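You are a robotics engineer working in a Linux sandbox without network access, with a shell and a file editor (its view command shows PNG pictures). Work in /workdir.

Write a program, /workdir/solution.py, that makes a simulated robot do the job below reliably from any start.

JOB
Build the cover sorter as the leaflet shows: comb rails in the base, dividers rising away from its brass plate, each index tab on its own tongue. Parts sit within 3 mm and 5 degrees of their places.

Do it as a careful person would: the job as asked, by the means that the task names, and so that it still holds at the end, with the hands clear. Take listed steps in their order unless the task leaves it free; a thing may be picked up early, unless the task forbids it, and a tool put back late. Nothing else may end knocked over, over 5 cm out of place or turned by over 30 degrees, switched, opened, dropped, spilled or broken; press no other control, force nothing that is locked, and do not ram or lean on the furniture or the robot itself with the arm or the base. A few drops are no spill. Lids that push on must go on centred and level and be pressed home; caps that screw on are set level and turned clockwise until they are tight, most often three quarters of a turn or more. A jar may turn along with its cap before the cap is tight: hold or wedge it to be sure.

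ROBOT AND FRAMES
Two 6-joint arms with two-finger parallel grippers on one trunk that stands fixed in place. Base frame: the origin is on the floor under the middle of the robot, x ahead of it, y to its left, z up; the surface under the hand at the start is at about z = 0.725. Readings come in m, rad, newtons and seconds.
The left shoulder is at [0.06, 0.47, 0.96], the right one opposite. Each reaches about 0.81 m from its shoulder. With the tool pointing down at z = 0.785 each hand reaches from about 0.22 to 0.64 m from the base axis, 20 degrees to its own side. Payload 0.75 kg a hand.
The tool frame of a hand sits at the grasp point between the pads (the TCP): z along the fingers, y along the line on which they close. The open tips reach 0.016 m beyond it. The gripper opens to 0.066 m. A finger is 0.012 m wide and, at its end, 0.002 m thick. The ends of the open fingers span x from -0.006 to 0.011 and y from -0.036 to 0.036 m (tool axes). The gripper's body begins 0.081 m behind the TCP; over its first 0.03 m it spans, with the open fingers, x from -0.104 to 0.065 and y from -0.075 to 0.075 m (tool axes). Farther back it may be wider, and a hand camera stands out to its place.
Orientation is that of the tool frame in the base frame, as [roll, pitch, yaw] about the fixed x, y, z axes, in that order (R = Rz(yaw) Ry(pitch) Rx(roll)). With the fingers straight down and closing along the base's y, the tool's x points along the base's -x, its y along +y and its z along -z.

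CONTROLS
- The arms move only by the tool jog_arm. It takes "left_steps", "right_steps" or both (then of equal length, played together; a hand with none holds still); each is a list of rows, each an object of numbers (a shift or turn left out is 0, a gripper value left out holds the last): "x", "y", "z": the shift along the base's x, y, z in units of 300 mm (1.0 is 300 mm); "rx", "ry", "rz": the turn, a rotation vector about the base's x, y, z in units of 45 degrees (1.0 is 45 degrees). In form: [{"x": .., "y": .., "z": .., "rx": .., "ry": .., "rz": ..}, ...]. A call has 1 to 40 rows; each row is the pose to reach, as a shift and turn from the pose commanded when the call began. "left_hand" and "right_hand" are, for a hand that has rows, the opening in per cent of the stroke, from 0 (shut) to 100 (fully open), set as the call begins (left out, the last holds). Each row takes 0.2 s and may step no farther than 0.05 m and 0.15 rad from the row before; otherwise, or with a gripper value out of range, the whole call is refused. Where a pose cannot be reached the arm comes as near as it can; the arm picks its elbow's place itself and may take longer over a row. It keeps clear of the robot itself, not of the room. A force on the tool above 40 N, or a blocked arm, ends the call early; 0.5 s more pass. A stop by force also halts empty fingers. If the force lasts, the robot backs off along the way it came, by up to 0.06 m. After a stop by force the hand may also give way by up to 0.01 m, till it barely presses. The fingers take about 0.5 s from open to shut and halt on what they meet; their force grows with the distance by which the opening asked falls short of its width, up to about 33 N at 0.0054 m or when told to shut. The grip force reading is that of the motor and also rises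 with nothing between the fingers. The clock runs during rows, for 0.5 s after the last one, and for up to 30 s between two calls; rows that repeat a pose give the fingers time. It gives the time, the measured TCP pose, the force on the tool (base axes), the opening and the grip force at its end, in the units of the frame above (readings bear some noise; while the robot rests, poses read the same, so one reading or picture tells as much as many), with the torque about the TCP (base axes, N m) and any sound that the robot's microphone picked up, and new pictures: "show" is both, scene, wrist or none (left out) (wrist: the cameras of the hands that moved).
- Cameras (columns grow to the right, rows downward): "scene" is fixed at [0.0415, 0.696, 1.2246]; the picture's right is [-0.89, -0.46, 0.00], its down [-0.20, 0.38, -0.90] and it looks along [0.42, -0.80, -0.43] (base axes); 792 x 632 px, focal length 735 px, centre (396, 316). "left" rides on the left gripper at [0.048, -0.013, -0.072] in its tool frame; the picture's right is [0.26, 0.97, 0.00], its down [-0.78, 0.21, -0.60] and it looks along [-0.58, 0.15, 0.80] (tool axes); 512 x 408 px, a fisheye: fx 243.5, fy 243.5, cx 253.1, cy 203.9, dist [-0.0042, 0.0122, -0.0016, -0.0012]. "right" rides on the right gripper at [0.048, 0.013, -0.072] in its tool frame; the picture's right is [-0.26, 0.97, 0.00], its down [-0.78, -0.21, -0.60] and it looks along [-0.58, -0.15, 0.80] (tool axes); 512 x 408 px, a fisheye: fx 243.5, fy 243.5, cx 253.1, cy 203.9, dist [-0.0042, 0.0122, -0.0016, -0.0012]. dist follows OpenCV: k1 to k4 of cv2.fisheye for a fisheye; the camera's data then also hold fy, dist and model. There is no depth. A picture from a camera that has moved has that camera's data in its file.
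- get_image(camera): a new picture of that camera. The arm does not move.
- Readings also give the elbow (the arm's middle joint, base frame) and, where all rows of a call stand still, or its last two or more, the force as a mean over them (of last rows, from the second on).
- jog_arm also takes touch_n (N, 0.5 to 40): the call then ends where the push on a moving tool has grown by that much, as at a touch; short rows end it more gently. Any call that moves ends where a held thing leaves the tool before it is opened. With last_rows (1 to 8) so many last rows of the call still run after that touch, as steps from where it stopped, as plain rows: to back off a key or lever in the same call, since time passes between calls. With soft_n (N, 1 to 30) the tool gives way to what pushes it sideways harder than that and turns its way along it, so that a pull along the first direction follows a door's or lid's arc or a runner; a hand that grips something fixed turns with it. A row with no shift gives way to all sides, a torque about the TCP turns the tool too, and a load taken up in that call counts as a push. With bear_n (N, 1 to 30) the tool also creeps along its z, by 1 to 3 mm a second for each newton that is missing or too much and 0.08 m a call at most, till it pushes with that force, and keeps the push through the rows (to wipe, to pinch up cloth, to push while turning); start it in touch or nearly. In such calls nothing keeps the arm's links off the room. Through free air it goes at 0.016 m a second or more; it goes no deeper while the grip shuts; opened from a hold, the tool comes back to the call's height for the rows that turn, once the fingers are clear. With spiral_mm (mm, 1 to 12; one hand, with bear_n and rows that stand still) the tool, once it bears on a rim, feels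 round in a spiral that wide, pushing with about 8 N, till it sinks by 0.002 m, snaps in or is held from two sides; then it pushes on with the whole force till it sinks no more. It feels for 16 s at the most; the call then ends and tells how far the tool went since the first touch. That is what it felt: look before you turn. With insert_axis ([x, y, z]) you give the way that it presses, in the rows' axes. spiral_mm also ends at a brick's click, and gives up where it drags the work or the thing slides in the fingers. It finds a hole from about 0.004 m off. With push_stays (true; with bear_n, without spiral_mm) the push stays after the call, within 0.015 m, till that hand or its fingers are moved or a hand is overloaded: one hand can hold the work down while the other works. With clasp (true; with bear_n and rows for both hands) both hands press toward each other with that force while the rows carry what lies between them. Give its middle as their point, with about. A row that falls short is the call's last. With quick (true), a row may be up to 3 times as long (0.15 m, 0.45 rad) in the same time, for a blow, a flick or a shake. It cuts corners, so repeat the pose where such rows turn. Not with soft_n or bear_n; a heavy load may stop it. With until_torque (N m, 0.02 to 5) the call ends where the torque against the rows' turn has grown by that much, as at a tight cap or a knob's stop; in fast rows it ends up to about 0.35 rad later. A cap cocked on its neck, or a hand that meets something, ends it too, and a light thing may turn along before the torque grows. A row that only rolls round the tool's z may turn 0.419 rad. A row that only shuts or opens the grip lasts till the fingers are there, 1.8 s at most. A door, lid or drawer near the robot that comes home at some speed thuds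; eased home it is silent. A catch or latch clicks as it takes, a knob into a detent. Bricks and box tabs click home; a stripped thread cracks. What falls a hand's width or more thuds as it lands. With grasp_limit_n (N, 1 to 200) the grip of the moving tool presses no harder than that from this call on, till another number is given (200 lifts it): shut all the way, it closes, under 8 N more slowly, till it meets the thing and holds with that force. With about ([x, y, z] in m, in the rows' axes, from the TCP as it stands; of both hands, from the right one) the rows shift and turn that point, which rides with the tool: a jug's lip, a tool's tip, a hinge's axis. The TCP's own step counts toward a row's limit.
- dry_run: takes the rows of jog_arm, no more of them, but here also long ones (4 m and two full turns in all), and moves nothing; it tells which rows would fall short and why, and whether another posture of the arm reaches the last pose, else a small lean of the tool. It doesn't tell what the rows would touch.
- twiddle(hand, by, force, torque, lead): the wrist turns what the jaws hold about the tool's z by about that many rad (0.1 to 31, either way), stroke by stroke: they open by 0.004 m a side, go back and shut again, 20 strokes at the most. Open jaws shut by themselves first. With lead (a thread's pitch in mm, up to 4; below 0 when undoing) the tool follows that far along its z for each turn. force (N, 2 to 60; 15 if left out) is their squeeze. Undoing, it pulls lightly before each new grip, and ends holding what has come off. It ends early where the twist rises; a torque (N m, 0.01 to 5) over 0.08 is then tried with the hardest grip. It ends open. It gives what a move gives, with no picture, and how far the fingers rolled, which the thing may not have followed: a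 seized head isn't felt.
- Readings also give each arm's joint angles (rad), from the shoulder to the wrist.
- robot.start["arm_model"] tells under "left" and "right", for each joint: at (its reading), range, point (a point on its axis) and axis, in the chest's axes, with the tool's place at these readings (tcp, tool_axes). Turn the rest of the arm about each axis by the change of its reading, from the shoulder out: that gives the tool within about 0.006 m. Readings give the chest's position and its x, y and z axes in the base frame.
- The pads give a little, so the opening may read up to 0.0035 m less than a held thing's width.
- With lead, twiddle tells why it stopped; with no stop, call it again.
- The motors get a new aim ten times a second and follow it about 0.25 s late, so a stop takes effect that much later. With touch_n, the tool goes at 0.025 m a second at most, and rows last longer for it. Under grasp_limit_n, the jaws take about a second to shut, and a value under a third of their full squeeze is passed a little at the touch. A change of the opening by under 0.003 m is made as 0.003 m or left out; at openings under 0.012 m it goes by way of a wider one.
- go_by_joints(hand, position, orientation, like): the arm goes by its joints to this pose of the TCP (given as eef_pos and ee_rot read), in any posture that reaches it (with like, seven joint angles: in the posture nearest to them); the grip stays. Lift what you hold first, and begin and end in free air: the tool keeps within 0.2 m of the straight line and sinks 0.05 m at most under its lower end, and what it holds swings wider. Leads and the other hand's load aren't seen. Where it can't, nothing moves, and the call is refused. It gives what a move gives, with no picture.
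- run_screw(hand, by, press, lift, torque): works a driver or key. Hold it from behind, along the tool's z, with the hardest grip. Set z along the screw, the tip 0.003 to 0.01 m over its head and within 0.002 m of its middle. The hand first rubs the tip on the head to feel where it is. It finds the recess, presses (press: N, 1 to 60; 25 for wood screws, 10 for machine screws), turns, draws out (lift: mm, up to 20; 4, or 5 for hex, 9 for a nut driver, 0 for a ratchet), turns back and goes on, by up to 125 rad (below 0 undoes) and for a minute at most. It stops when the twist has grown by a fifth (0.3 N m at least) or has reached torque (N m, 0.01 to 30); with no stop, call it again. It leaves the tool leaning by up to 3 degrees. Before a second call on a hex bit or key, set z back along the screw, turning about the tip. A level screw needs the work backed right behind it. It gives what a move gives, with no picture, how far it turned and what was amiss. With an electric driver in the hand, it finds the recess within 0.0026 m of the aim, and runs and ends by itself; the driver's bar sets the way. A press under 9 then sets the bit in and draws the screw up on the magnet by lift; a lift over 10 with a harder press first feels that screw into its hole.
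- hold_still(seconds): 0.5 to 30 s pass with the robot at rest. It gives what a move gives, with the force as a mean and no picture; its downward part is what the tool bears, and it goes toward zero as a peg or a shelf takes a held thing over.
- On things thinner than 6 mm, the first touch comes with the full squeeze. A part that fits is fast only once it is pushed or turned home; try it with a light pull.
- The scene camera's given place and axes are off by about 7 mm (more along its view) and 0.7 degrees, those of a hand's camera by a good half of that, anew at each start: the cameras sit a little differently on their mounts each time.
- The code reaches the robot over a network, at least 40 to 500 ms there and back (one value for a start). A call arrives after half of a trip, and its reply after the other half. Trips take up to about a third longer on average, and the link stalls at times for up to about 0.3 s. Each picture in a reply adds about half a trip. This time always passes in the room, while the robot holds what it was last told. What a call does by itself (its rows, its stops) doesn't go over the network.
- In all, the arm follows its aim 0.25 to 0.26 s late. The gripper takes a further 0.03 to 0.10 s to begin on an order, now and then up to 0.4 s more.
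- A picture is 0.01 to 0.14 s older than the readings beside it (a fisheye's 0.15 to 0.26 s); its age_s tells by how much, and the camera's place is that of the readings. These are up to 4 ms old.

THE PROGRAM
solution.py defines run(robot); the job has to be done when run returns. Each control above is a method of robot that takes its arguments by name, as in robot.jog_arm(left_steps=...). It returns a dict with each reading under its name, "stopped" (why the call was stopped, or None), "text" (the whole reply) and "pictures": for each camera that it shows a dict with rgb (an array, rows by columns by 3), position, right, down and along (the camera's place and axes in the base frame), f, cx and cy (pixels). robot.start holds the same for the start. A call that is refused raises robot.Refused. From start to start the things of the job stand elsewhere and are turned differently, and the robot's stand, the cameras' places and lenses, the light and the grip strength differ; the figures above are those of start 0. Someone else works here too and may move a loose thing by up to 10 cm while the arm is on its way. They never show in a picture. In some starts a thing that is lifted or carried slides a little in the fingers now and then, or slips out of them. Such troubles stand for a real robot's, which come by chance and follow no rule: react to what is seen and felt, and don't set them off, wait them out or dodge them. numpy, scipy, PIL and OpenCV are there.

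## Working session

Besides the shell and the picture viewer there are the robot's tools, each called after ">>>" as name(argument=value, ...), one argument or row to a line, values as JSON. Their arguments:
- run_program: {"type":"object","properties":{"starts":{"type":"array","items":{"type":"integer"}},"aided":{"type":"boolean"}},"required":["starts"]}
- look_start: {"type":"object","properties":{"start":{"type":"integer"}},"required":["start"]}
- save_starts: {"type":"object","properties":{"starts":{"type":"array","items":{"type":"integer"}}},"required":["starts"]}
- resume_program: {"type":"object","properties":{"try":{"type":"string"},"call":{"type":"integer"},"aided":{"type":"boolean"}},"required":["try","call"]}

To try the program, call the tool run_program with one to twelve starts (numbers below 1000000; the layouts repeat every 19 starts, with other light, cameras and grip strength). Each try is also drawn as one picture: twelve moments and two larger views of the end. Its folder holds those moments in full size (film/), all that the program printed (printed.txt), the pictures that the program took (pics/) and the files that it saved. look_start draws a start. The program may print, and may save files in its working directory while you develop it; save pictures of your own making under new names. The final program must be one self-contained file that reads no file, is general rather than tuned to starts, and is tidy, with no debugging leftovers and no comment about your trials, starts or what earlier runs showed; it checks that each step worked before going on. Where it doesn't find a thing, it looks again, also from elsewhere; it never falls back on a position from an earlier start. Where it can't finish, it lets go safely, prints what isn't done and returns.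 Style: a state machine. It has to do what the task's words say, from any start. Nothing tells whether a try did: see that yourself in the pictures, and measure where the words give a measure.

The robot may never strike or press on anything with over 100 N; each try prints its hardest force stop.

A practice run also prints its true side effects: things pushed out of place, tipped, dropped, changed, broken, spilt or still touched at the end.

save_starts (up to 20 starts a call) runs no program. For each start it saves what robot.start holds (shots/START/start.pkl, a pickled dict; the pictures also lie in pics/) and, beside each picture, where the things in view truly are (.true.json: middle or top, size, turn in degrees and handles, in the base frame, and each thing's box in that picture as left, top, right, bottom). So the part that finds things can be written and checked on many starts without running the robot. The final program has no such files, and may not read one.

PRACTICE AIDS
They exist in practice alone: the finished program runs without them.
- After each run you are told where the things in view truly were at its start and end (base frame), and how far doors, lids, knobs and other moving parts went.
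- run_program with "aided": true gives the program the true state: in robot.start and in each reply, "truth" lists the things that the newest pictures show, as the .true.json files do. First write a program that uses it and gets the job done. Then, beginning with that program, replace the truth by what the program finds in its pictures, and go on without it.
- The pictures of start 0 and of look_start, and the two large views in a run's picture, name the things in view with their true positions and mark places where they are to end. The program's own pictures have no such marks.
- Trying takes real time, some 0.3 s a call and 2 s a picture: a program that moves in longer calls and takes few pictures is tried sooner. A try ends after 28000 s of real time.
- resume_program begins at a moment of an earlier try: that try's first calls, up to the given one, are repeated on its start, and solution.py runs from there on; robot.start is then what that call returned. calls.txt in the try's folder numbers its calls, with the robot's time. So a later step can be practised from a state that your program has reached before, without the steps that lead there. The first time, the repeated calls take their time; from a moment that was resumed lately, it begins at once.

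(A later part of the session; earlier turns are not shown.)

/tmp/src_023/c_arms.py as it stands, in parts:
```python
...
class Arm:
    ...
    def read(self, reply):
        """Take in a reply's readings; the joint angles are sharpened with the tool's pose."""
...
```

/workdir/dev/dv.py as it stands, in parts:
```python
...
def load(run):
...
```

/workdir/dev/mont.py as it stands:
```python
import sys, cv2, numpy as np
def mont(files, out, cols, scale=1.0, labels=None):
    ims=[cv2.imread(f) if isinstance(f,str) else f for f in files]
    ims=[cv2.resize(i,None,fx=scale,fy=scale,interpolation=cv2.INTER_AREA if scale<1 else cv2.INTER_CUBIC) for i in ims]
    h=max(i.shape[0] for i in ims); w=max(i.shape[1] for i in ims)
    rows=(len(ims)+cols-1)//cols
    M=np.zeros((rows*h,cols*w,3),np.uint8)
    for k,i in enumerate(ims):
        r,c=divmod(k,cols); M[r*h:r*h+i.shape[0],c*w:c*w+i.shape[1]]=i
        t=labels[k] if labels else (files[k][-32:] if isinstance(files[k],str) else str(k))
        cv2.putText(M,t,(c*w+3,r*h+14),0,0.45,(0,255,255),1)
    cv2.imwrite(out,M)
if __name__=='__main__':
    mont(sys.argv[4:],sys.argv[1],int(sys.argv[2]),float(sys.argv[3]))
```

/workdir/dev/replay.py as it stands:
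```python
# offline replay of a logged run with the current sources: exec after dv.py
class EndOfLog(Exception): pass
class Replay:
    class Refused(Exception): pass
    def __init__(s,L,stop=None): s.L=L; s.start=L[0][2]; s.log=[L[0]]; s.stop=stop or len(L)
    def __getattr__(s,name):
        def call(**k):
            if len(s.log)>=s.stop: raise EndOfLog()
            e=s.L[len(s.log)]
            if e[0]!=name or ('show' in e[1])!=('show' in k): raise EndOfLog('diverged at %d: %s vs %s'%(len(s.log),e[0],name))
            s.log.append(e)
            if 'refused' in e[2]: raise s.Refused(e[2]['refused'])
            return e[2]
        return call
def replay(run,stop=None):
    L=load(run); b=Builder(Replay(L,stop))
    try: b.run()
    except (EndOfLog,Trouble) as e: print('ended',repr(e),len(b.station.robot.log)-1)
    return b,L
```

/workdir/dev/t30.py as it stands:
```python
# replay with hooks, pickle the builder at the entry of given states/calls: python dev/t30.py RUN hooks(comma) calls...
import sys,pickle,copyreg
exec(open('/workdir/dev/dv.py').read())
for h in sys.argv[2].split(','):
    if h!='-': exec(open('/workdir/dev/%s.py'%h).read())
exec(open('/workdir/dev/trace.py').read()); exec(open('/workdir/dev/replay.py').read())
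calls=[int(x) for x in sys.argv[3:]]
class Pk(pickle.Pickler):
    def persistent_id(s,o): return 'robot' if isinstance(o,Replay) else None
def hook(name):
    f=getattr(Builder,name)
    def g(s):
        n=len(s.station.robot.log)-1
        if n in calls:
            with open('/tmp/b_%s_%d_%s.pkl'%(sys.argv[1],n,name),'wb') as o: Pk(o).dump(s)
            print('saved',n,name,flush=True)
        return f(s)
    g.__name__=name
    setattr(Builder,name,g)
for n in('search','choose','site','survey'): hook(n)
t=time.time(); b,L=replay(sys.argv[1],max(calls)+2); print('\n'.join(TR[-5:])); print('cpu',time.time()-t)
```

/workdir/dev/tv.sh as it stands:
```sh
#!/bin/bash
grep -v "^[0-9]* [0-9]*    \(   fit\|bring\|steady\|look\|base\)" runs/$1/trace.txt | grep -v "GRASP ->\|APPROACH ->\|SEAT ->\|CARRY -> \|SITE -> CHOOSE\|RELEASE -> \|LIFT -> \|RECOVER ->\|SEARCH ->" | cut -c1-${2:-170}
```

```bash
cd /workdir; dev/tv.sh 023_start10 | sed -n 1,48p; dev/tv.sh 023_start6 | sed -n 1,12p;  dev/tv.sh 023_start18 | sed -n 1,22p
```

```text
21 37 SURVEY -> SEARCH base [423.3 -70.4 725.0] -3.0
21 37 SITE -> APPROACH base right grip [-98.2 -3.5 30.5][ 0.  0. -1.] cost 0.0 home False goal [393.3 -58.4 725.0] 8
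45 106 SLIDE -> SITE base [393.1 -59.1 724.9] 7.7
45 106 CHOOSE -> APPROACH comb rail left grip [-19.3 0.0 43.4][ 0.34  0.   -0.94] cost 0.1 home True goal [305.9 -70.9 736.7] -82
179 305 CHOOSE -> APPROACH comb rail left grip [20.0 -0.0 42.4][-0.5   0.   -0.87] cost 0.3 home True goal [479.1 -47.7 737.0] 99
192 329 LIFT TROUBLE Trouble('the comb rail has slipped out of the fingers')
212 369 SURVEY -> SEARCH base [391.8 -61.0 724.7] 8.7
221 408    search comb rail [399.4 144.2 810.3] True [0.92 0.92 0.92 0.29 0.31 0.36 0.36] [401.0 142.6 747.0] up [-0. -0.  1.]
221 408 CHOOSE -> APPROACH comb rail left grip [-20.0 0.0 42.4][ 0.5   0.   -0.87] cost 0.2 home True goal [478.3 -47.8 736.9] -81
259 491 SITE -> APPROACH base left grip [-87.8 19.2 55.1][-0.   -0.42 -0.91] cost 1.8 home False goal [467.1 -73.9 725.0] 8
286 536 SLIDE -> SITE base [464.7 -75.3 725.1] 8.2
287 543 CHOOSE -> APPROACH divider 7 right grip [-19.3 0.0 117.4][ 0.34  0.   -0.94] cost 0.1 home True goal [380.5 21.1 744.8] 8
297 569 CARRY TROUBLE Trouble('the base is not where it should be')
318 615 SURVEY -> REPLAN base [465.6 -74.4 725.0] 8.2
319 624 REPLAN -> CARRY divider 7 right grip [-19.3 0.0 117.4][ 0.34  0.   -0.94] cost 0.1 home True goal [453.9 8.6 745.0] 8
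357 682 SITE -> APPROACH base right grip [88.2 -19.8 54.2][-0.    0.5  -0.87] cost 3.0 home False goal [346.0 -62.0 725.0] 2
395 752 SLIDE -> SITE base [346.4 -60.1 724.8] 2.1
395 752 CHOOSE -> APPROACH divider 6 right grip [-18.0 0.0 107.7][ 0.09  0.   -1.  ] cost 1.0 home True goal [344.2 -4.3 744.9] 2
398 766 APPROACH TROUBLE Trouble('the divider rack is not where it should be')
418 810 SURVEY TROUBLE Trouble('the divider rack is not found')
436 862 SURVEY TROUBLE Trouble('the divider rack is not found')
454 916 SURVEY TROUBLE Trouble('the divider rack is not found')
473 972 SURVEY -> SEARCH base [346.2 -60.5 724.8] 2.0
473 972 CHOOSE -> APPROACH divider 6 right grip [10.0 0.0 107.7][ 0.09  0.   -1.  ] cost 0.9 home True goal [344.2 -4.5 744.8] 2
476 999 APPROACH TROUBLE Trouble('the divider 6 is not where it should be')
497 1042 SURVEY -> SEARCH base [346.3 -60.6 724.8] 2.0
504 1069    search divider 6 [501.4 -325.4 735.1] True [0.8  0.79 0.8  0.19 0.17] [504.8 -328.4 749.2] up [-0.89 -0.05  0.45]
504 1069 CHOOSE -> APPROACH divider 6 right grip [42.0 16.5 121.1][ 0.   -0.82 -0.57] cost 11.0 home False goal [345.3 -32.6 744.8] -178
518 1106 LIFT TROUBLE Trouble('the divider 6 has slipped out of the fingers')
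539 1147 SURVEY -> SEARCH base [346.3 -60.7 724.8] 2.0
545 1170    search divider 6 [507.5 -325.9 831.0] True [0.87 0.86 0.86 0.17 0.1 ] [504.5 -327.3 748.8] up [-0.89 -0.05  0.44]
545 1170 CHOOSE -> APPROACH divider 6 right grip [42.0 16.5 121.1][ 0.   -0.82 -0.57] cost 11.2 home False goal [345.2 -32.7 744.8] -178
588 1252 CHOOSE -> APPROACH divider 6 right grip [10.0 0.0 107.7][ 0.09  0.   -1.  ] cost 1.0 home True goal [344.0 -4.8 744.5] 2
626 1319 CHOOSE -> APPROACH divider 5 right grip [-18.0 0.0 96.7][ 0.09  0.   -1.  ] cost 0.8 home True goal [345.3 -32.5 744.6] 2
665 1381 CHOOSE -> APPROACH divider 4 right grip [-18.0 0.0 85.7][ 0.09  0.   -1.  ] cost 0.9 home True goal [346.3 -60.4 744.6] 2
667 1388 APPROACH TROUBLE Trouble('the divider 4 is not where it should be')
688 1431 SURVEY -> SEARCH base [346.5 -60.5 724.8] 1.9
695 1458    search divider 4 [463.6 -328.3 735.0] True [0.97 0.97 0.97 0.16 0.13 0.19 0.17 0.34 0.34] [466.7 -328.8 748.6] up [-0.82 -0.05  0.57]
695 1458 CHOOSE TROUBLE Trouble('the divider 4 cannot be brought to its place')
714 1515 SURVEY -> SEARCH base [346.6 -60.6 724.8] 1.9
714 1515 CHOOSE TROUBLE Trouble('the divider 4 cannot be brought to its place')
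733 1568 SURVEY -> SEARCH base [346.6 -60.6 724.8] 1.9
733 1568 CHOOSE TROUBLE Trouble('the divider 4 cannot be brought to its place')
752 1623 SURVEY -> SEARCH base [346.6 -60.6 724.8] 1.9
752 1623 CHOOSE TROUBLE Trouble('the divider 4 cannot be brought to its place')
771 1676 SURVEY -> SEARCH base [346.6 -60.6 724.8] 1.9
771 1676 CHOOSE TROUBLE Trouble('the divider 4 cannot be brought to its place')
790 1734 SURVEY -> SEARCH base [346.6 -60.6 724.8] 1.9
24 84 SURVEY -> SEARCH base [404.0 -43.3 724.9] -90.5
24 84 CHOOSE -> APPROACH comb rail left grip [-19.3 0.0 43.4][ 0.34  0.   -0.94] cost 1.8 home False goal [404.7 44.7 736.9] -0
38 117 LIFT TROUBLE Trouble('the comb rail has slipped out of the fingers')
59 162 SURVEY -> SEARCH base [403.6 -43.2 724.8] -90.5
69 212    search comb rail [389.2 156.1 799.0] True [0.79 0.79 0.79 0.27 0.27] [393.0 242.7 729.2] up [ 0.08 -1.   -0.  ]
69 212 CHOOSE TROUBLE Trouble('the comb rail cannot be brought to its place')
88 265 SURVEY -> SEARCH base [402.6 -43.6 724.8] -90.7
88 265 SITE -> APPROACH base left grip [-98.2 3.5 30.5][ 0.  0. -1.] cost 0.0 home False goal [387.6 -55.6 725.0] -91
109 316 SLIDE -> SITE base [384.0 -60.9 725.7] -90.6
109 316 CHOOSE TROUBLE Trouble('the comb rail cannot be brought to its place')
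127 358 SURVEY -> SEARCH base [336.0 -59.6 725.0] -90.7
127 358 SITE -> APPROACH base left grip [-98.2 3.5 30.5][ 0.  0. -1.] cost 0.0 home False goal [381.0 -59.6 725.0] -91
21 41 SURVEY -> SEARCH base [461.4 -49.6 725.0] -88.0
21 41 SITE -> APPROACH purple tab left grip [3.5 -0.0 23.0][ 0.  0. -1.] cost 0.1 home False goal [390.0 315.0 725.0] 0
40 120 SITE -> APPROACH base left grip [-98.2 -23.5 30.5][ 0.  0. -1.] cost 0.1 home False goal [416.1 -1.5 725.0] -99
66 173 SLIDE -> SITE base [417.2 0.9 724.9] -98.6
66 173 CHOOSE -> APPROACH comb rail left grip [-20.0 0.0 42.4][ 0.5   0.   -0.87] cost 0.6 home True goal [404.0 -86.1 736.8] -9
98 235 SITE -> APPROACH base left grip [-98.2 -3.5 30.5][ 0.  0. -1.] cost 0.0 home False goal [417.7 -34.7 725.0] -104
119 274 SLIDE -> SITE base [417.0 -35.7 725.1] -103.6
121 285 CHOOSE -> APPROACH comb rail left grip [-19.3 0.0 43.4][ 0.34  0.   -0.94] cost 0.1 home True goal [429.9 88.4 736.9] -8
124 296 APPROACH TROUBLE Trouble('the base is not where it should be')
145 342 SURVEY -> SEARCH base [417.8 -35.5 724.9] -103.4
145 342 CHOOSE -> APPROACH comb rail left grip [-19.3 0.0 43.4][ 0.34  0.   -0.94] cost 0.1 home True goal [438.2 50.1 736.9] -13
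159 386 LIFT TROUBLE Trouble('the comb rail has slipped out of the fingers')
180 432 SURVEY -> SEARCH base [417.7 -35.4 724.9] -103.4
187 461    search comb rail [504.4 149.4 828.5] True [0.91 0.9  0.9  0.23 0.22 0.18 0.19] [507.3 122.8 728.7] up [-0.03 -1.    0.  ]
187 461 CHOOSE TROUBLE Trouble('the comb rail cannot be brought to its place')
205 509 SURVEY -> SEARCH base [417.5 -35.6 724.9] -103.4
205 509 SITE -> APPROACH base left grip [-98.2 -3.5 30.5][ 0.  0. -1.] cost 0.0 home False goal [417.5 -47.6 725.0] -98
226 562 SLIDE -> SITE base [415.8 -48.6 725.1] -98.5
226 562 CHOOSE TROUBLE Trouble('the comb rail cannot be brought to its place')
245 612 SURVEY -> SEARCH base [415.9 -48.5 725.1] -98.4
245 612 CHOOSE TROUBLE Trouble('the comb rail cannot be brought to its place')
264 663 SURVEY -> SEARCH base [416.1 -48.5 725.0] -98.3
```

```bash
cd /workdir; sed -i "s/for n in('search','choose','site','survey'): hook(n)/for n in('search','choose','lift','carry','seat','slide','approach','replan'): hook(n)/" dev/t30.py; rm -f /tmp/b_022*; (OMP_NUM_THREADS=1 python dev/t30.py 023_start85 e12b,e12,e13 669 671 675 747 > /tmp/t30a.out 2>&1 &) ; (OMP_NUM_THREADS=1 python dev/t30.py 023_start10 e12b,e12,e13 357 395 695 > /tmp/t30b.out 2>&1 &); cat > /tmp/x3.py <<'E'
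exec(open('/workdir/dev/dv.py').read())
from scipy.spatial.transform import Rotation as Ro
L=load('023_start85'); ims=[]
for n in range(668,703):
    e=L[n]; r=e[2]
    if 'left_eef_pos' not in r: continue
    p=np.array(r['left_eef_pos']); R=Ro.from_euler('xyz',r['left_ee_rot']).as_matrix()
    print(n,r.get('clock'),r['left_grip_width'],[(t['centre'],t['yaw'],t['tilt'],np.round((np.array(t['centre'])-p)@R*1000,1).tolist()) for t in r.get('truth') or [] if 'yellow' in t['name']])
    if n in(671,675,677,684,697,701): ims.append(cv2.resize(r['pictures']['left']['rgb'][60:320,100:400,::-1].copy(),None,fx=2,fy=2,interpolation=cv2.INTER_CUBIC))
cv2.imwrite('/tmp/a.png',np.vstack([np.hstack(ims[:3]),np.hstack(ims[3:6])]))
E
python /tmp/x3.py; awk '$1>=668 && $1<=701' runs/023_start85/trace.txt | grep "  fit" | grep -o "^[0-9]*\|yellow[^ ]*\|d4[^ ]*" | tr '\n' ' '
```

```text
668 1595.6 0.0462 [([0.422, 0.375, 0.738], 180.0, 0, [4.8, 0.7, 9.0])]
669 1597.3 0.0313 [([0.421, 0.375, 0.738], 180.0, 0, [4.9, -0.8, 8.9])]
670 1599.3 0.0313 [([0.422, 0.375, 0.76], 180.0, 0, [5.0, -0.2, 8.7])]
671 1600.4 0.0313 [([0.422, 0.375, 0.76], 180.0, 0, [5.0, -0.2, 8.9])]
672 1607.4 0.0313 [([0.385, 0.093, 0.916], 84.0, 1, [3.0, -1.3, 7.1])]
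673 1608.5 0.0313 [([0.385, 0.093, 0.915], 84.0, 1, [3.1, -1.2, 7.7])]
674 1611.4 0.0313 [([0.386, 0.094, 0.879], 84.0, 0, [3.8, -1.2, 7.9])]
675 1612.5 0.0313 [([0.385, 0.094, 0.879], 84.0, 0, [2.9, -1.0, 7.5])]
676 1615.6 0.0313 [([0.388, 0.094, 0.869], 85.0, 3, [3.6, -0.9, 7.4])]
677 1616.7 0.0313 [([0.388, 0.094, 0.869], 85.0, 3, [3.3, -1.0, 7.4])]
678 1619.6 0.0313 [([0.389, 0.094, 0.865], 85.0, 3, [3.7, -0.8, 7.3])]
679 1621.3 0.0313 [([0.389, 0.095, 0.86], 85.0, 3, [3.5, -1.3, 7.4])]
680 1622.8 0.0313 [([0.388, 0.095, 0.857], 85.0, 4, [3.4, -0.7, 7.0])]
681 1624.1 0.0313 [([0.39, 0.095, 0.857], 85.0, 3, [2.8, -1.1, 6.9])]
682 1625.8 0.0313 [([0.39, 0.094, 0.857], 85.0, 3, [2.9, -0.6, 6.9])]
683 1627.1 0.0313 [([0.39, 0.094, 0.857], 85.0, 3, [2.8, -0.8, 7.1])]
684 1628.2 0.0313 [([0.39, 0.094, 0.857], 85.0, 3, [2.8, -0.8, 7.2])]
685 1630.9 0.0313 [([0.391, 0.094, 0.859], 85.0, 4, [3.2, -0.6, 6.7])]
686 1632.6 0.0313 [([0.392, 0.094, 0.857], 85.0, 5, [3.8, -0.8, 6.5])]
687 1634.3 0.0313 [([0.394, 0.094, 0.856], 85.0, 4, [3.2, -1.3, 7.3])]
688 1635.6 0.0313 [([0.394, 0.093, 0.857], 85.0, 4, [3.2, -0.6, 6.6])]
689 1636.8 0.0313 [([0.394, 0.093, 0.857], 85.0, 4, [3.1, -0.7, 6.8])]
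690 1639.7 0.0313 [([0.39, 0.095, 0.858], 85.0, 4, [3.8, -1.5, 7.1])]
691 1641.4 0.0313 [([0.39, 0.095, 0.857], 84.0, 4, [3.2, -1.2, 6.9])]
692 1643.3 0.0313 [([0.39, 0.094, 0.857], 85.0, 3, [2.8, -0.6, 6.8])]
693 1644.6 0.0313 [([0.39, 0.094, 0.857], 85.0, 3, [2.9, -0.8, 6.9])]
694 1645.7 0.0313 [([0.39, 0.094, 0.857], 85.0, 3, [2.9, -0.7, 7.0])]
695 1648.8 0.0313 [([0.392, 0.094, 0.857], 85.0, 4, [3.2, -1.0, 6.9])]
696 1650.1 0.0313 [([0.392, 0.094, 0.857], 85.0, 4, [3.7, -0.8, 6.9])]
697 1651.3 0.0313 [([0.392, 0.094, 0.857], 85.0, 4, [3.6, -0.9, 7.0])]
698 1654.0 0.0313 [([0.392, 0.094, 0.857], 85.0, 4, [3.4, -1.0, 7.1])]
699 1655.9 0.0401 [([0.397, 0.092, 0.848], 77.0, 60, [9.1, 0.4, 16.0])]
700 1658.8 0.0401 [([0.397, 0.092, 0.848], 77.0, 60, [7.6, 2.6, 65.1])]
701 1659.9 0.0401 [([0.397, 0.092, 0.848], 77.0, 60, [7.1, 2.3, 65.9])]
702 1662.7 0.0483 [([0.397, 0.092, 0.848], 77.0, 60, [6.5, 2.5, 67.9])]
671 d4:90/55+s83/32 yellow:87/47+s100/20 673 d4:84/160+s89/64 yellow:53/46 675 d4:86/225+s90/64 yellow!:97/43 677 d4:82/197+s90/64 yellow:93/43 684 d4:72/153+s92/51 yellow:95/44 689 d4:76/108+s84/59 yellow:94/44 694 d4:71/151+s89/50 yellow:97/43 697 d4:74/137+s84/55 yellow:95/44 701 d4:75/120+s85/53 yellow!:64/52+s58/13 
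```

View /tmp/a.png

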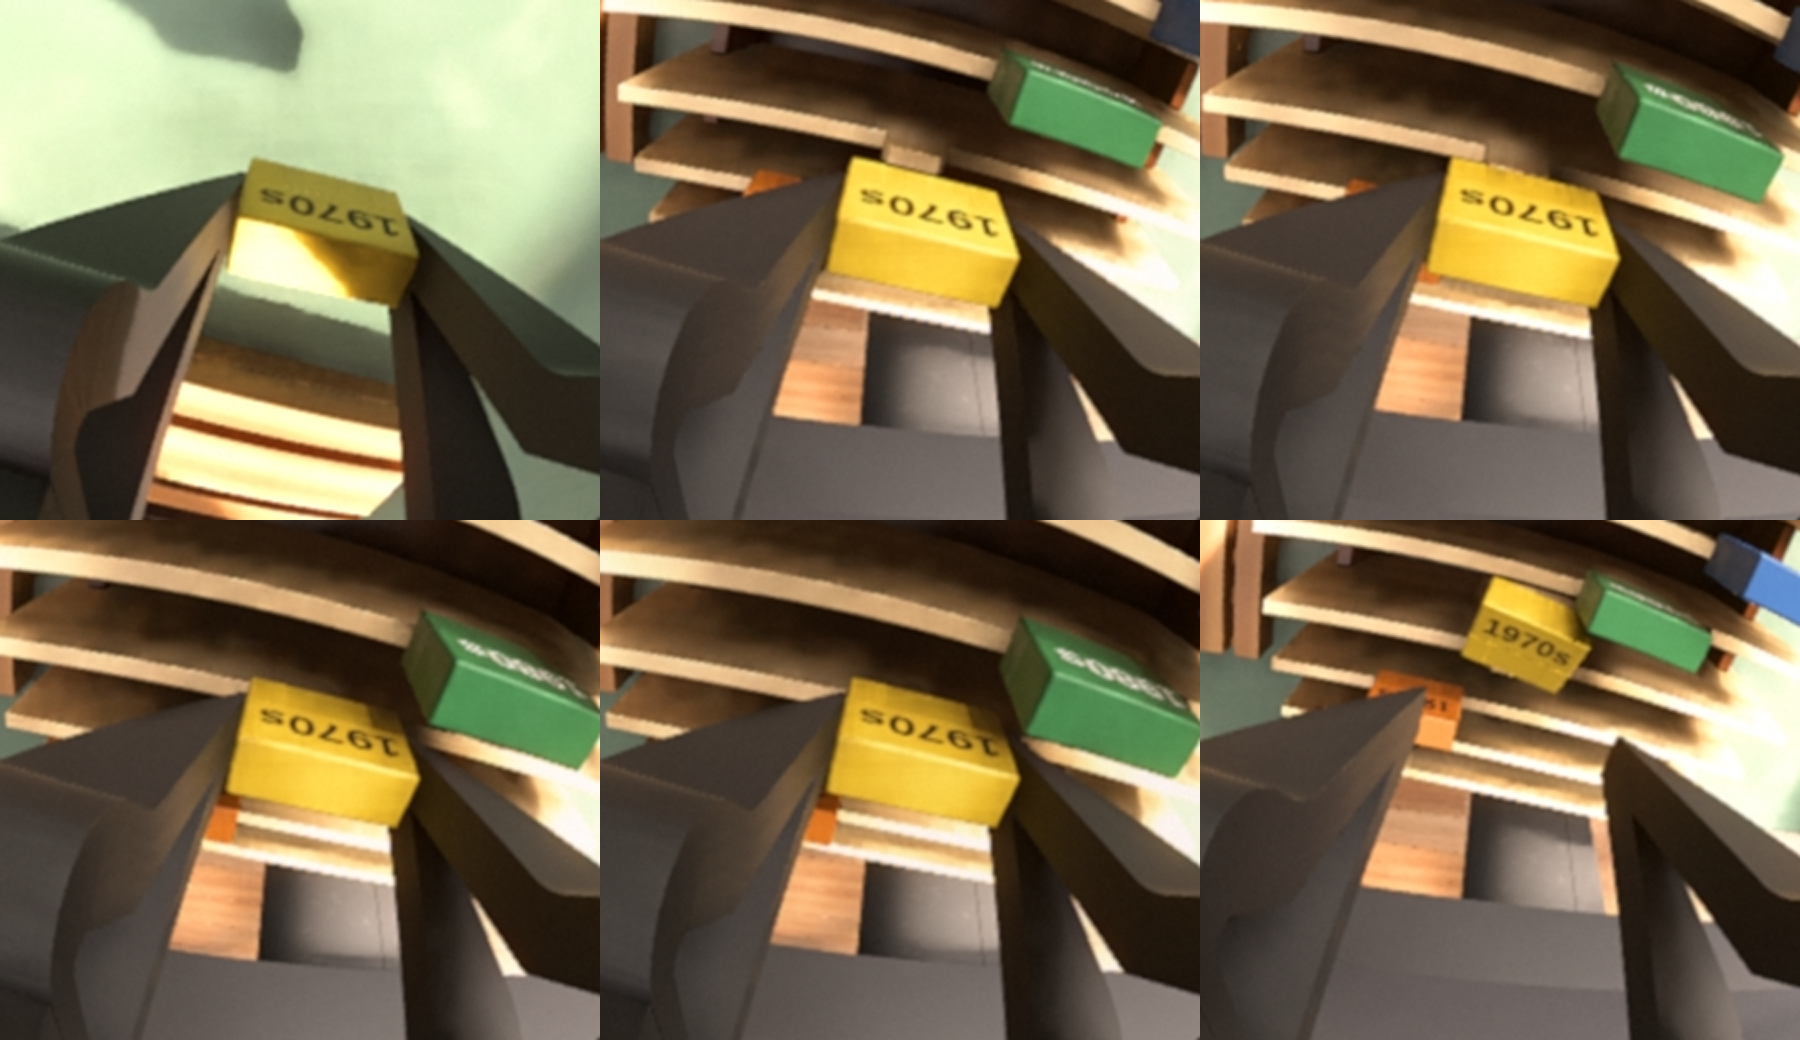

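```bash
cd /workdir; sed -n 108,236p src/a_geometry.py; cat src/b_pictures.py
```

```text
# --------------------------------------------------------------------------------------
# Shapes: points on the edges, to match with pictures, and boxes, to know what hides what
# --------------------------------------------------------------------------------------
class Shape:
    def __init__(self):
        self.rows = []
        self.boxes = []

    def add_edge(self, start, end, normal_a, normal_b):
        """Points 1 mm apart; 'stride' is the spacing at which a point is still used."""
        start, end = np.array(start, float), np.array(end, float)
        length = np.linalg.norm(end - start)
        count = max(1, int(length / 0.001) - 1)
        for index in range(count):
            away = abs(index - count // 2)
            stride = 0.001 * (away & -away) if away else length
            point = start + (end - start) * (index + 1) / (count + 1)
            self.rows.append(np.r_[point, (end - start) / length, normal_a, normal_b, stride])

    def add_solid(self, low, high):
        self.boxes.append((low, high))

    def add_block(self, size):
        low, high = np.multiply(size, (-0.5, -0.5, 0)), np.multiply(size, (0.5, 0.5, 1))
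        self.add_solid(low, high)
        self.add_outline([(low[0], 0), (high[0], 0), (high[0], high[2]), (low[0], high[2])], size[1])

    def add_outline(self, corners, thickness):
        """The edges of a plate whose outline runs anticlockwise in x and z."""
        corners = np.array([(x, 0, z) for x, z in corners])
        sides = np.roll(corners, -1, axis=0) - corners
        normals = np.cross(EY, sides / np.linalg.norm(sides, axis=1, keepdims=True))
        half = EY * thickness / 2
        for k, (corner, side, normal) in enumerate(zip(corners, sides, normals)):
            self.add_edge(corner + half, corner + side + half, normal, EY)
            self.add_edge(corner - half, corner + side - half, normal, -EY)
            if normals[k - 1] @ side < 0:
                self.add_edge(corner - half, corner + half, normals[k - 1], normal)

    def finish(self):
        rows = np.array(self.rows).reshape(-1, 13)
        self.points, self.directions = rows[:, 0:3], rows[:, 3:6]
        self.normals_a, self.normals_b, self.strides = rows[:, 6:9], rows[:, 9:12], rows[:, 12]
        self.boxes = np.array(self.boxes, float).reshape(-1, 2, 3)
        corners = np.r_[self.points, self.boxes.reshape(-1, 3)]
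        self.bounds = np.array([corners.min(axis=0), corners.max(axis=0)])
        return self

    def face_points(self):
        """Points spread over the faces of the bounding box, and the faces' normals."""
        grid = np.array([point for point in product((-1, -0.55, 0, 0.55, 1), repeat=3) if np.sum(np.abs(point) == 1) == 1])
        return self.bounds.mean(axis=0) + grid * np.ptp(self.bounds, axis=0) / 2, np.trunc(grid)

    def corners(self):
        return np.array(list(product(*self.bounds.T)))

    def depth(self, eye, rays, limit=np.inf):
        """After how many of their lengths some rays from an eye meet the boxes (all in the shape's frame)."""
        rays, depth = np.where(np.abs(rays) < 1e-9, 1e-9, rays)[:, None], np.zeros(len(rays))
        for boxes in (self.bounds[None], self.boxes):
            met = depth < limit
            near, far = (boxes[:, 0] + 2e-4 - eye) / rays[met], (boxes[:, 1] - 2e-4 - eye) / rays[met]
            enter, leave = np.minimum(near, far).max(axis=2), np.maximum(near, far).min(axis=2)
            depth[met] = np.where((enter < leave) & (leave > 0), enter, np.inf).min(axis=1)
        return depth

    def hides(self, eye, points):
        return self.depth(eye, points - eye, 1) < 1

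    def distance(self, points, within):
        """How far outside the boxes the points lie, as far as that is less than 'within'."""
        distance = np.full(points.shape[:-1], within)
        near = ((points > self.bounds[0] - within) & (points < self.bounds[1] + within)).all(axis=-1)
        outside = np.abs(points[near][:, None] - self.boxes.mean(axis=1)) - np.ptp(self.boxes, axis=1) / 2
        apart = np.linalg.norm(np.maximum(outside, 0), axis=2) + np.minimum(outside.max(axis=2), 0)
        distance[near] = np.minimum(within, apart.min(axis=1))
        return distance


def block_shape(size):
    shape = Shape()
    shape.add_block(size)
    return shape.finish()


def base_shape():
    shape = Shape()
    shape.add_block(BASE_SIZE)
    across, along = EX * GROOVE_WIDTH / 2, EY * GROOVE_LENGTH / 2
    for x in (-GROOVE_X, GROOVE_X):
        middle = np.array([x, 0, BASE_SIZE[2]])
        for sign in (-1, 1):
            shape.add_edge(middle + sign * across - along, middle + sign * across + along, EZ, -sign * EX)
            shape.add_edge(middle + sign * along - across, middle + sign * along + across, EZ, -sign * EY)
    return shape.finish()


def rail_shape():
    shape = Shape()
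    end, half, top = RAIL_SIZE[0] / 2, RAIL_SIZE[1] / 2, RAIL_SIZE[2]
    floor = top - SLOT_DEPTH
    corners, tooth_end = [(-end, 0), (end, 0), (end, top)], end
    for k in range(3, -4, -1):
        right, left = k * SLOT_PITCH + SLOT_WIDTH / 2, k * SLOT_PITCH - SLOT_WIDTH / 2
        corners += [(right, top), (right, floor), (left, floor), (left, top)]
        shape.add_solid((right, -half, 0), (tooth_end, half, top))
        tooth_end = left
    shape.add_solid((-end, -half, 0), (tooth_end, half, top))
    shape.add_solid((-end, -half, 0), (end, half, floor))
    shape.add_outline(corners + [(-end, top)], RAIL_SIZE[1])
    return shape.finish()


def divider_shape(rank):
    shape = Shape()
    end, half, top = DIVIDER_LENGTH / 2, DIVIDER_THICKNESS / 2, DIVIDER_HEIGHTS[rank]
    inner, outer = GROOVE_X - NOTCH_WIDTH / 2, GROOVE_X + NOTCH_WIDTH / 2
    corners = [(-end, 0), (-outer, 0), (-outer, SLOT_DEPTH), (-inner, SLOT_DEPTH), (-inner, 0),
               (inner, 0), (inner, SLOT_DEPTH), (outer, SLOT_DEPTH), (outer, 0), (end, 0), (end, top)]
    for left, right, foot in ((-end, end, SLOT_DEPTH), (-end, -outer, 0), (-inner, inner, 0), (outer, end, 0)):
        shape.add_solid((left, -half, foot), (right, half, top))
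    if TONGUE_X[rank] is not None:
        left, right = TONGUE_X[rank] - TONGUE_WIDTH / 2, TONGUE_X[rank] + TONGUE_WIDTH / 2
        tip = top + TONGUE_HEIGHT
        corners += [(right, top), (right, tip), (left, tip), (left, top)]
        shape.add_solid((left, -half, SLOT_DEPTH), (right, half, tip))
    shape.add_outline(corners + [(-end, top)], DIVIDER_THICKNESS)
    return shape.finish()


# --------------------------------------------------------------------------------------
# Pictures
# --------------------------------------------------------------------------------------
# Each colour runs from a deep to a pale tint: log(red / green) and log(blue / green), less the table's.
# Where a picture glares, it runs on through a bleached tint to white.
TINTS = {
    "red": ((1.25, 0.00), (0.70, 0.05), (0.40, 0.10)), "orange": ((0.72, -0.85), (0.52, -0.38), (0.18, -0.22)),
    "yellow": ((0.33, -1.20), (0.18, -0.38), (0.14, -0.22)), "green": ((-0.48, -0.33), (-0.22, -0.17), (-0.10, -0.05)),
    "blue": ((-0.32, 0.58), (-0.10, 0.40), (0.00, 0.27)), "purple": ((0.53, 0.68), (0.28, 0.38), (0.22, 0.28)),
    "table": ((-0.02, 0.00), (0.03, 0.01), (0.08, 0.07)), "walnut": ((0.52, -0.14), (0.24, 0.12), (0.20, 0.12)),
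    "cherry": ((0.68, -0.32), (0.45, -0.06), (0.20, -0.03)), "plywood": ((0.38, -0.28), (0.16, 0.04), (0.14, 0.06)),
}
GLARE = 240


def square(size):
    return np.ones((size, size), np.uint8)


class Picture:
    """One picture with its lens and the maps that the matching works on."""

    DIRECTIONS = 8

    def __init__(self, data):
        self.rgb = np.ascontiguousarray(data["rgb"])
        self.focal = np.array([data["f"], data.get("fy", data["f"])])
        self.centre = np.array([data["cx"], data["cy"]])
        self.distortion = np.array(data["dist"]) if "dist" in data else None
        axes = np.array([data["right"], data["down"], data["along"]]).T
        self.given_pose = pose(data["position"], Rotation.from_matrix(axes).as_matrix())
        self.height, self.width = self.rgb.shape[:2]
        self.smooth = cv2.GaussianBlur(self.rgb.astype(np.float32), (0, 0), 0.6)
        red, green, blue = cv2.split(self.smooth)
        self.features = cv2.merge([(red + green + blue) / 3, 1.6 * (red - green), 0.8 * (green - blue)])
        self.usable = np.zeros((self.height, self.width), np.uint8)
        self.usable[3:-3, 3:-3] = 1
        if self.distortion is not None:
            rows, columns = np.ogrid[:self.height, :self.width]
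            self.usable[np.hypot(columns - self.centre[0], rows - self.centre[1]) > 1.03 * self.focal[0]] = 0
        self.spread = 1.5 if self.distortion is None else 0.9
        self.eye = self.given_pose
        self._distances = self._tints = self._white = None

    def blot(self, pieces, margin):
        """Leave out what lies within a margin (pixels) of some convex pieces, given in the camera's frame."""
        covered = np.zeros_like(self.usable)
        for corners in pieces:
            if self.distortion is None:
                corners = np.maximum(corners, (-np.inf, -np.inf, 0.03))
            cv2.fillConvexPoly(covered, np.rint(cv2.convexHull(self.project(corners).astype(np.float32))).astype(np.int32), 1)
        self.leave_out(covered, margin)

    def leave_out(self, covered, margin):
        self.usable, self._distances = self.usable * (1 - cv2.dilate(covered, square(2 * margin + 1))), None

    def tints(self):
        if self._tints is None:
            logs = np.log(self.smooth + 8)
            tints = logs[..., ::2] - logs[..., 1:2]
            greenish = tints[(self.usable > 0) & (tints.max(axis=2) < -0.02) & (self.smooth[..., 1] < GLARE)]
            self._white = -np.median(greenish, axis=0) if len(greenish) > 3000 else np.full(2, 0.14, np.float32)
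            self._tints = tints + self._white
        return self._tints

    def likeness(self, colour, pixels):
        """How well (0 to 1) the pixels fit a colour; sheer white fits any colour a little."""
        def fit(tints, start, end):
            off, span = tints - start, end - start
            miss = off - np.clip(off @ span / (span @ span), 0, 1)[..., None] * span
            return np.exp(-(miss ** 2).sum(axis=-1) / (2 * 0.08 ** 2))

        tints, glares = self.lookup(self.tints(), pixels), self.lookup(self.smooth, pixels).max(axis=-1) > GLARE
        run = np.array([*TINTS[colour], self._white], np.float32)
        likeness, glaring = fit(tints, *run[:2]), tints[glares]
        likeness[glares] = np.max([fit(glaring, *run[k:k + 2]) for k in range(3)], axis=0) * np.minimum(
            1, 0.2 + np.linalg.norm(glaring - self._white, axis=1) / (0.4 * np.linalg.norm(run[0] - self._white)))
        return likeness

    def view(self, points, hiders=()):
        """The pixels of points in the room, and which of them can be seen."""
        pixels = self.project(transform(inverse(self.eye), points))
        seen = self.lookup(self.usable, pixels) > 0
        for hider in hiders:
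            into = inverse(hider.pose())
            seen[seen] = ~hider.shape.hides(transform(into, self.eye[:3, 3]), transform(into, points[seen]))
        return pixels, seen

    def _bend(self, angle):
        return np.polyval(np.r_[self.distortion[::-1], 1], angle * angle)

    def project(self, points):
        """Pixels of points given in the camera's frame."""
        if self.distortion is None:
            scale = 1 / np.maximum(points[..., 2], 1e-4)
        else:
            radius = np.hypot(points[..., 0], points[..., 1]) + 1e-12
            angle = np.minimum(np.arctan2(radius, points[..., 2]), 1.6)
            scale = angle * self._bend(angle) / radius
        return self.centre + self.focal * points[..., :2] * scale[..., None]

    def rays(self, pixels):
        """Directions, in the camera's frame, in which pixels look."""
        flat = (np.asarray(pixels, float) - self.centre) / self.focal
        radius = np.linalg.norm(flat, axis=-1, keepdims=True) + 1e-12
        angle = np.arctan(radius)
        if self.distortion is not None:
            for _ in range(6):
                angle = radius / self._bend(angle)
        return np.concatenate([flat / radius * np.sin(angle), np.cos(angle)], axis=-1)

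    def lookup(self, image, pixels):
        """The nearest pixel's value; the picture's border stands for what lies outside."""
        columns = np.clip(np.rint(pixels[..., 0]).astype(int), 0, self.width - 1)
        rows = np.clip(np.rint(pixels[..., 1]).astype(int), 0, self.height - 1)
        return image[rows, columns]

    @staticmethod
    def sample(image, pixels):
        pixels = pixels.astype(np.float32)
        return cv2.remap(image, pixels[..., 0], pixels[..., 1], cv2.INTER_LINEAR, borderMode=cv2.BORDER_REPLICATE)

    def edge_distances(self):
        """For each direction of an edge's normal, the distance to the nearest such edge."""
        if self._distances is None:
            gx = cv2.Sobel(self.features, cv2.CV_32F, 1, 0, scale=1 / 8)
            gy = cv2.Sobel(self.features, cv2.CV_32F, 0, 1, scale=1 / 8)
            xx, xy, yy = (cv2.GaussianBlur((a * b).sum(axis=2), (0, 0), 0.7) for a, b in ((gx, gx), (gx, gy), (gy, gy)))
            angle = 0.5 * np.arctan2(2 * xy, xx - yy)
            normal = np.dstack([np.cos(angle), np.sin(angle)])
            slope = np.linalg.norm(gx * normal[..., :1] + gy * normal[..., 1:], axis=2)
            grid = np.dstack(np.meshgrid(np.arange(self.width), np.arange(self.height)))
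            crest = (slope >= self.sample(slope, grid + normal)) & (slope >= self.sample(slope, grid - normal))
            crest &= (slope > 0.035 * (self.features[..., 0] + 40)) & (self.usable > 0)
            step = np.pi / self.DIRECTIONS
            self._distances = np.array([
                cv2.distanceTransform((~(crest & (np.abs(wrap(angle - k * step, np.pi)) < step))).astype(np.uint8),
                                      cv2.DIST_L2, 3) for k in range(self.DIRECTIONS)], np.float16)
        return self._distances

    def edge_distance(self, pixels, normals):
        """How far each pixel is from an edge with such a normal."""
        turn = np.arctan2(normals[..., 1], normals[..., 0])
        direction = np.rint(turn * self.DIRECTIONS / np.pi).astype(int) % self.DIRECTIONS
        columns = np.clip(np.rint(pixels[..., 0]).astype(int), 0, self.width - 1)
        rows = np.clip(np.rint(pixels[..., 1]).astype(int), 0, self.height - 1)
        return self.edge_distances()[direction, rows, columns].astype(np.float32)

    def find_edges(self, pixels, normals, reach):
        """Along each normal, the offset of the likeliest edge and how clear it is (0 to 1)."""
        offsets = np.arange(-reach - 1, reach + 1.01, 0.5)
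        line = pixels[:, None] + offsets[None, :, None] * normals[:, None]
        aside = normals[:, None, ::-1] * (-1, 1)
        profile = sum(self.sample(self.features, line + k * aside) for k in (-1, 0, 1)) / 3
        slope = np.linalg.norm(profile[:, 2:] - profile[:, :-2], axis=2)
        before, middle, after = slope[:, :-2], slope[:, 1:-1], slope[:, 2:]
        contrast = middle / (profile[:, 2:-2, 0] + 40)
        offsets = offsets[2:-2]
        score = ((middle >= before) & (middle > after)) * np.minimum(contrast, 0.15) * np.exp(-(offsets / reach) ** 2)
        best = (np.arange(len(pixels)), score.argmax(axis=1))
        curvature = np.minimum(before[best] - 2 * middle[best] + after[best], -1e-6)
        offset = offsets[best[1]] + np.clip(0.25 * (before[best] - after[best]) / curvature, -0.3, 0.3)
        return offset, (score[best] > 0) * np.clip((contrast[best] - 0.02) / 0.05, 0, 1)
```

```bash
cd /workdir; cat src/c_arms.py; sleep 100; cat /tmp/t30a.out /tmp/t30b.out | cut -c1-150 | grep saved
```

```text
# --------------------------------------------------------------------------------------
# Arms. Joint vectors are (waist, shoulder, elbow, forearm roll, wrist pitch, wrist roll);
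# the kinematics take one vector or a whole array of them.
# --------------------------------------------------------------------------------------
JOINTS = [0, 1, 3, 4, 5, 6]
JOINT_AXES = (2, 1, 1, 0, 1, 0)
JOINT_ZEROS = np.array([0, 0, -np.pi / 2, 0, 0, 0])
LINKS = np.array([(0, 0, 0), (0.05955, 0, 0.3), (0.3, 0, 0), (0, 0, 0), (0, 0, 0), (0.2, 0, 0)])
UPPER_ARM, FOREARM, HAND_LENGTH = np.linalg.norm(LINKS[[1, 2, 5]], axis=1)
LIMIT_MARGINS = np.array([0.06, 0.015, 0.06, 0.06, 0.06, 0.06])
FULL_OPENING = 0.066
TOOL_IN_WRIST = np.array([[0, 0, 1], [0, 1, 0], [-1, 0, 0]], float)

# One finger, with y measured outward from its pad: two convex pieces, and its straight edges,
# each with the side from which it is seen.
FINGER_PIECES = (
    np.array([(8.6, 0, 16), (8.2, 2, 16), (-1.7, 0, 16), (-1.7, 2, 16), (18, 6, -37), (18, 24, -33),
              (-28, 7.2, -56), (-14, 24, -35)]) / 1000,
    np.array([(18, 6, -37), (18, 26, -34), (25, 7, -43), (25, 28, -43), (28.5, 7, -50), (28.5, 30, -50),
              (27, 7, -58), (27, 31, -58), (-28, 7.2, -56), (-21, 8, -80), (18, 8, -80), (18, 38, -80),
              (-21, 38, -80)]) / 1000,
)
FINGER_EDGES = np.array([
    [(8.6, 3.0, 13.5), (14.9, 17.1, -18.3), (1, 0, 0)],
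    [(9.1, 0.2, 13.0), (14.2, 3.5, -16.0), (1, 0, 0)],
    [(-2.9, 0.3, 12.1), (-22.6, 5.7, -41.7), (0, -1, 0)],
    [(7.0, -0.1, 15.6), (0.0, -0.1, 15.7), (0, -1, 0)],
]) / 1000
# The gripper's bar, its fisheye, the mount opposite, and its motor.
HAND_BOXES = np.array([
    [(-30, -75, -111), (30, 75, -81)], [(30, -32, -115), (66, 32, -62)],
    [(-106, -23, -135), (-30, 23, -81)], [(-35, -45, -230), (35, 45, -111)],
]) / 1000
# The controller keeps balls round the hand (x, y, z, radius) off a box round the robot's stand (front, side, top).
HAND_BALLS = np.array([(0, 0, 0, 30), (-61, 0, -134, 66), (0, 25, -15, 31), (0, -25, -15, 31), (-20, 0, -87, 85)]) / 1000
STAND = (0.168, 0.246, 0.826)


def room_to_stand(tools):
    centres = transform_by_each(tools.reshape(-1, 4, 4), HAND_BALLS[:, :3])
    outside = np.linalg.norm(np.maximum(np.abs(centres) - STAND, 0), axis=2)
    return (outside - HAND_BALLS[:, 3] - 0.015).min(axis=1).reshape(tools.shape[:-2])


def hand_points(opening):
    """Points on a hand, each with the room that it needs."""
    tip, root = FINGER_PIECES[0][:4], FINGER_PIECES[0][4:]
    tip, root = np.r_[tip, [(tip[1] + tip[3]) / 2]], np.r_[root, [(root[1] + root[3]) / 2]]
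    finger = np.concatenate([tip + part * (root - tip) for part in np.linspace(0, 1, 13)] + [FINGER_PIECES[1]])
    finger = finger + EY * opening / 2
    groups = [(finger, 0.001), (finger * (1, -1, 1), 0.001), (np.outer((-0.14, -0.17, -0.2, -0.23), EZ), 0.05)]
    for low, high in HAND_BOXES[:3]:
        axes = [np.linspace(a, b, 2 + int((b - a) / 0.016)) for a, b in zip(low, high)]
        points = np.stack(np.meshgrid(*axes), axis=-1).reshape(-1, 3)
        groups.append((points[((points[:, :2] == high[:2]).any(axis=1)) | (points[:, :2] == low[:2]).any(axis=1)
                              | (points[:, 2] == high[2])], 0.007))
    return np.concatenate([np.c_[points, np.full(len(points), room)] for points, room in groups])


def finger_pieces(opening):
    return [(piece + EY * opening / 2) * (1, side, 1) for side in (-1, 1) for piece in FINGER_PIECES]


def finger_shape(opening):
    shape = Shape()
    for side in (-1, 1):
        for start, end, normal in (FINGER_EDGES + np.outer((1, 1, 0), EY * opening / 2)) * (1, side, 1):
            shape.add_edge(start, end, normal, normal)
    return shape.finish()


def axis_rotation(axis, angles):
    """Rotation matrices about x, y or z (0, 1, 2)."""
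    a, b = (axis + 1) % 3, (axis + 2) % 3
    matrix = np.zeros(np.shape(angles) + (3, 3))
    matrix[..., axis, axis] = 1
    matrix[..., a, a] = matrix[..., b, b] = np.cos(angles)
    matrix[..., b, a] = np.sin(angles)
    matrix[..., a, b] = -matrix[..., b, a]
    return matrix


def tool_pose(position, heading, lean=0.0):
    """A tool that points down with its camera side toward a heading, then leans its tips that way."""
    return pose(position, axis_rotation(2, heading) @ axis_rotation(1, -lean) @ np.diag((1.0, -1.0, -1.0)))


class Arm:
    """One arm's kinematics and its latest readings."""

    def __init__(self, name, start):
        self.name = name
        model = start["arm_model"][name]
        self.limits = np.array(model["range"])[JOINTS]
        self.shoulder = np.add(start["chest position"], model["point"][1])
        self.side = np.sign(self.shoulder[1])
        mirror = model["axis"][0][2]
        self.signs = np.array([mirror, 1, 1, mirror, 1, mirror])
        self.read(start)

    def chain(self, joints):
        """The tool's pose, and each joint's axis and a point on it."""
        shape = np.shape(joints)[:-1]
        tool, axes, points = np.zeros(shape + (4, 4)), np.empty(shape + (6, 3)), np.empty(shape + (6, 3))
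        frame, place = np.eye(3), self.shoulder
        for k, axis in enumerate(JOINT_AXES):
            frame = frame @ axis_rotation(axis, joints[..., k] + JOINT_ZEROS[k])
            axes[..., k, :], points[..., k, :] = frame[..., axis], place
            place = place + frame @ LINKS[k]
        tool[..., :3, :3], tool[..., :3, 3], tool[..., 3, 3] = frame @ TOOL_IN_WRIST, place, 1
        return tool, axes, points

    def forward(self, joints):
        return self.chain(joints)[0]

    def wrist(self, tool):
        """From the shoulder to the wrist."""
        return tool[..., :3, 3] - HAND_LENGTH * tool[..., :3, 2] - self.shoulder

    def solve(self, tool):
        """The joints for a tool pose, with the elbow up; out of reach, the arm points at it."""
        wrist = self.wrist(tool)
        span = np.linalg.norm(wrist, axis=-1)
        joints = np.empty(np.shape(span) + (6,))
        joints[..., 0] = np.arctan2(wrist[..., 1], wrist[..., 0])
        dip = -np.arcsin(wrist[..., 2] / span)
        upper, fore = (np.arccos(np.clip((a * a + span * span - b * b) / (2 * a * span), -1, 1))
                       for a, b in ((UPPER_ARM, FOREARM), (FOREARM, UPPER_ARM)))
        joints[..., 1] = dip - upper + np.arctan2(LINKS[1, 2], LINKS[1, 0])
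        joints[..., 2] = dip + fore - joints[..., 1] - JOINT_ZEROS[2]
        forearm = axis_rotation(2, joints[..., 0]) @ axis_rotation(1, dip + fore)
        rest = np.swapaxes(forearm, -1, -2) @ tool[..., :3, :3] @ TOOL_IN_WRIST.T
        joints[..., 3] = np.arctan2(rest[..., 1, 0], -rest[..., 2, 0])
        joints[..., 4] = np.arccos(np.clip(rest[..., 0, 0], -1, 1))
        joints[..., 5] = np.arctan2(rest[..., 0, 1], rest[..., 0, 2])
        return joints

    def leeway(self, joints, tools=None):
        """How far (rad) the joints are from a limit, a stretched elbow, a straight wrist or the robot's stand."""
        bend = joints[..., 2] + JOINT_ZEROS[2] + np.arctan2(LINKS[1, 2], LINKS[1, 0])
        to_limits = np.minimum(joints - self.limits[:, 0], self.limits[:, 1] - joints) - LIMIT_MARGINS
        to_stand = 8 * room_to_stand(self.forward(joints) if tools is None else tools)
        return np.min([to_limits.min(axis=-1), bend - 0.36, 2.4 - bend, joints[..., 4] - 0.25,
                       2.0 - np.abs(joints[..., 3]), to_stand], axis=0)

    def raised(self, joints, rise):
        """The joints with the tool that much higher, and drawn in where it would be out of reach."""
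        tool = pose(EZ * rise) @ self.forward(joints)
        wrist = self.wrist(tool)
        allowed = np.sqrt(max(0.58 ** 2 - wrist[2] ** 2, 0.04))
        tool[:2, 3] -= wrist[:2] * max(0, 1 - allowed / np.linalg.norm(wrist[:2]))
        solved = self.solve(tool)
        fits = self.leeway(solved) > -0.04 and np.abs(solved - joints)[3:].max() < 1.2
        return solved if fits else np.r_[solved[:3], joints[3:]]

    def mismatch(self, joints, target):
        """How far a pose is from the tool at these joints, and the Jacobian there."""
        tool, axes, points = self.chain(joints)
        error = np.r_[target[:3, 3] - tool[:3, 3], rotation_vector(target[:3, :3] @ tool[:3, :3].T)]
        return error, np.r_[np.cross(axes, tool[:3, 3] - points).T, axes.T]

    def loads(self, joints):
        """Roughly, the torque that the arm's own weight puts on each joint."""
        tool, axes, points = self.chain(joints)
        hand = tool[..., :3, 3] - 0.11 * tool[..., :3, 2] - 0.01 * tool[..., :3, 0]
        loads = np.zeros(np.shape(joints))
        for last, mass, place in ((2, 0.6, points[..., 2, :]), (3, 0.5, points[..., 3, :]), (5, 0.9, hand)):
            levers = np.cross(axes, place[..., None, :] - points)[..., 2]
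            loads[..., :last] -= 9.81 * mass * levers[..., :last]
        return loads

    def read(self, reply):
        """Take in a reply's readings; the joint angles are sharpened with the tool's pose."""
        joints = np.array(reply[self.name + "_joint angles"])[JOINTS] * self.signs
        tool = pose(reply[self.name + "_eef_pos"], Rotation.from_euler("xyz", reply[self.name + "_ee_rot"]).as_matrix())
        error, jacobian = self.mismatch(joints, tool)
        weighted = jacobian.T * np.repeat((1 / 0.00015, 1 / 0.0007), 3) ** 2
        self.joints = joints + np.linalg.solve(weighted @ jacobian + np.eye(6) / 0.0006 ** 2, weighted @ error)
        self.opening = reply[self.name + "_grip_width"]
        self.force = np.array(reply[self.name + "_wrist_force"])
saved 357 approach
saved 395 choose
saved 395 approach
```

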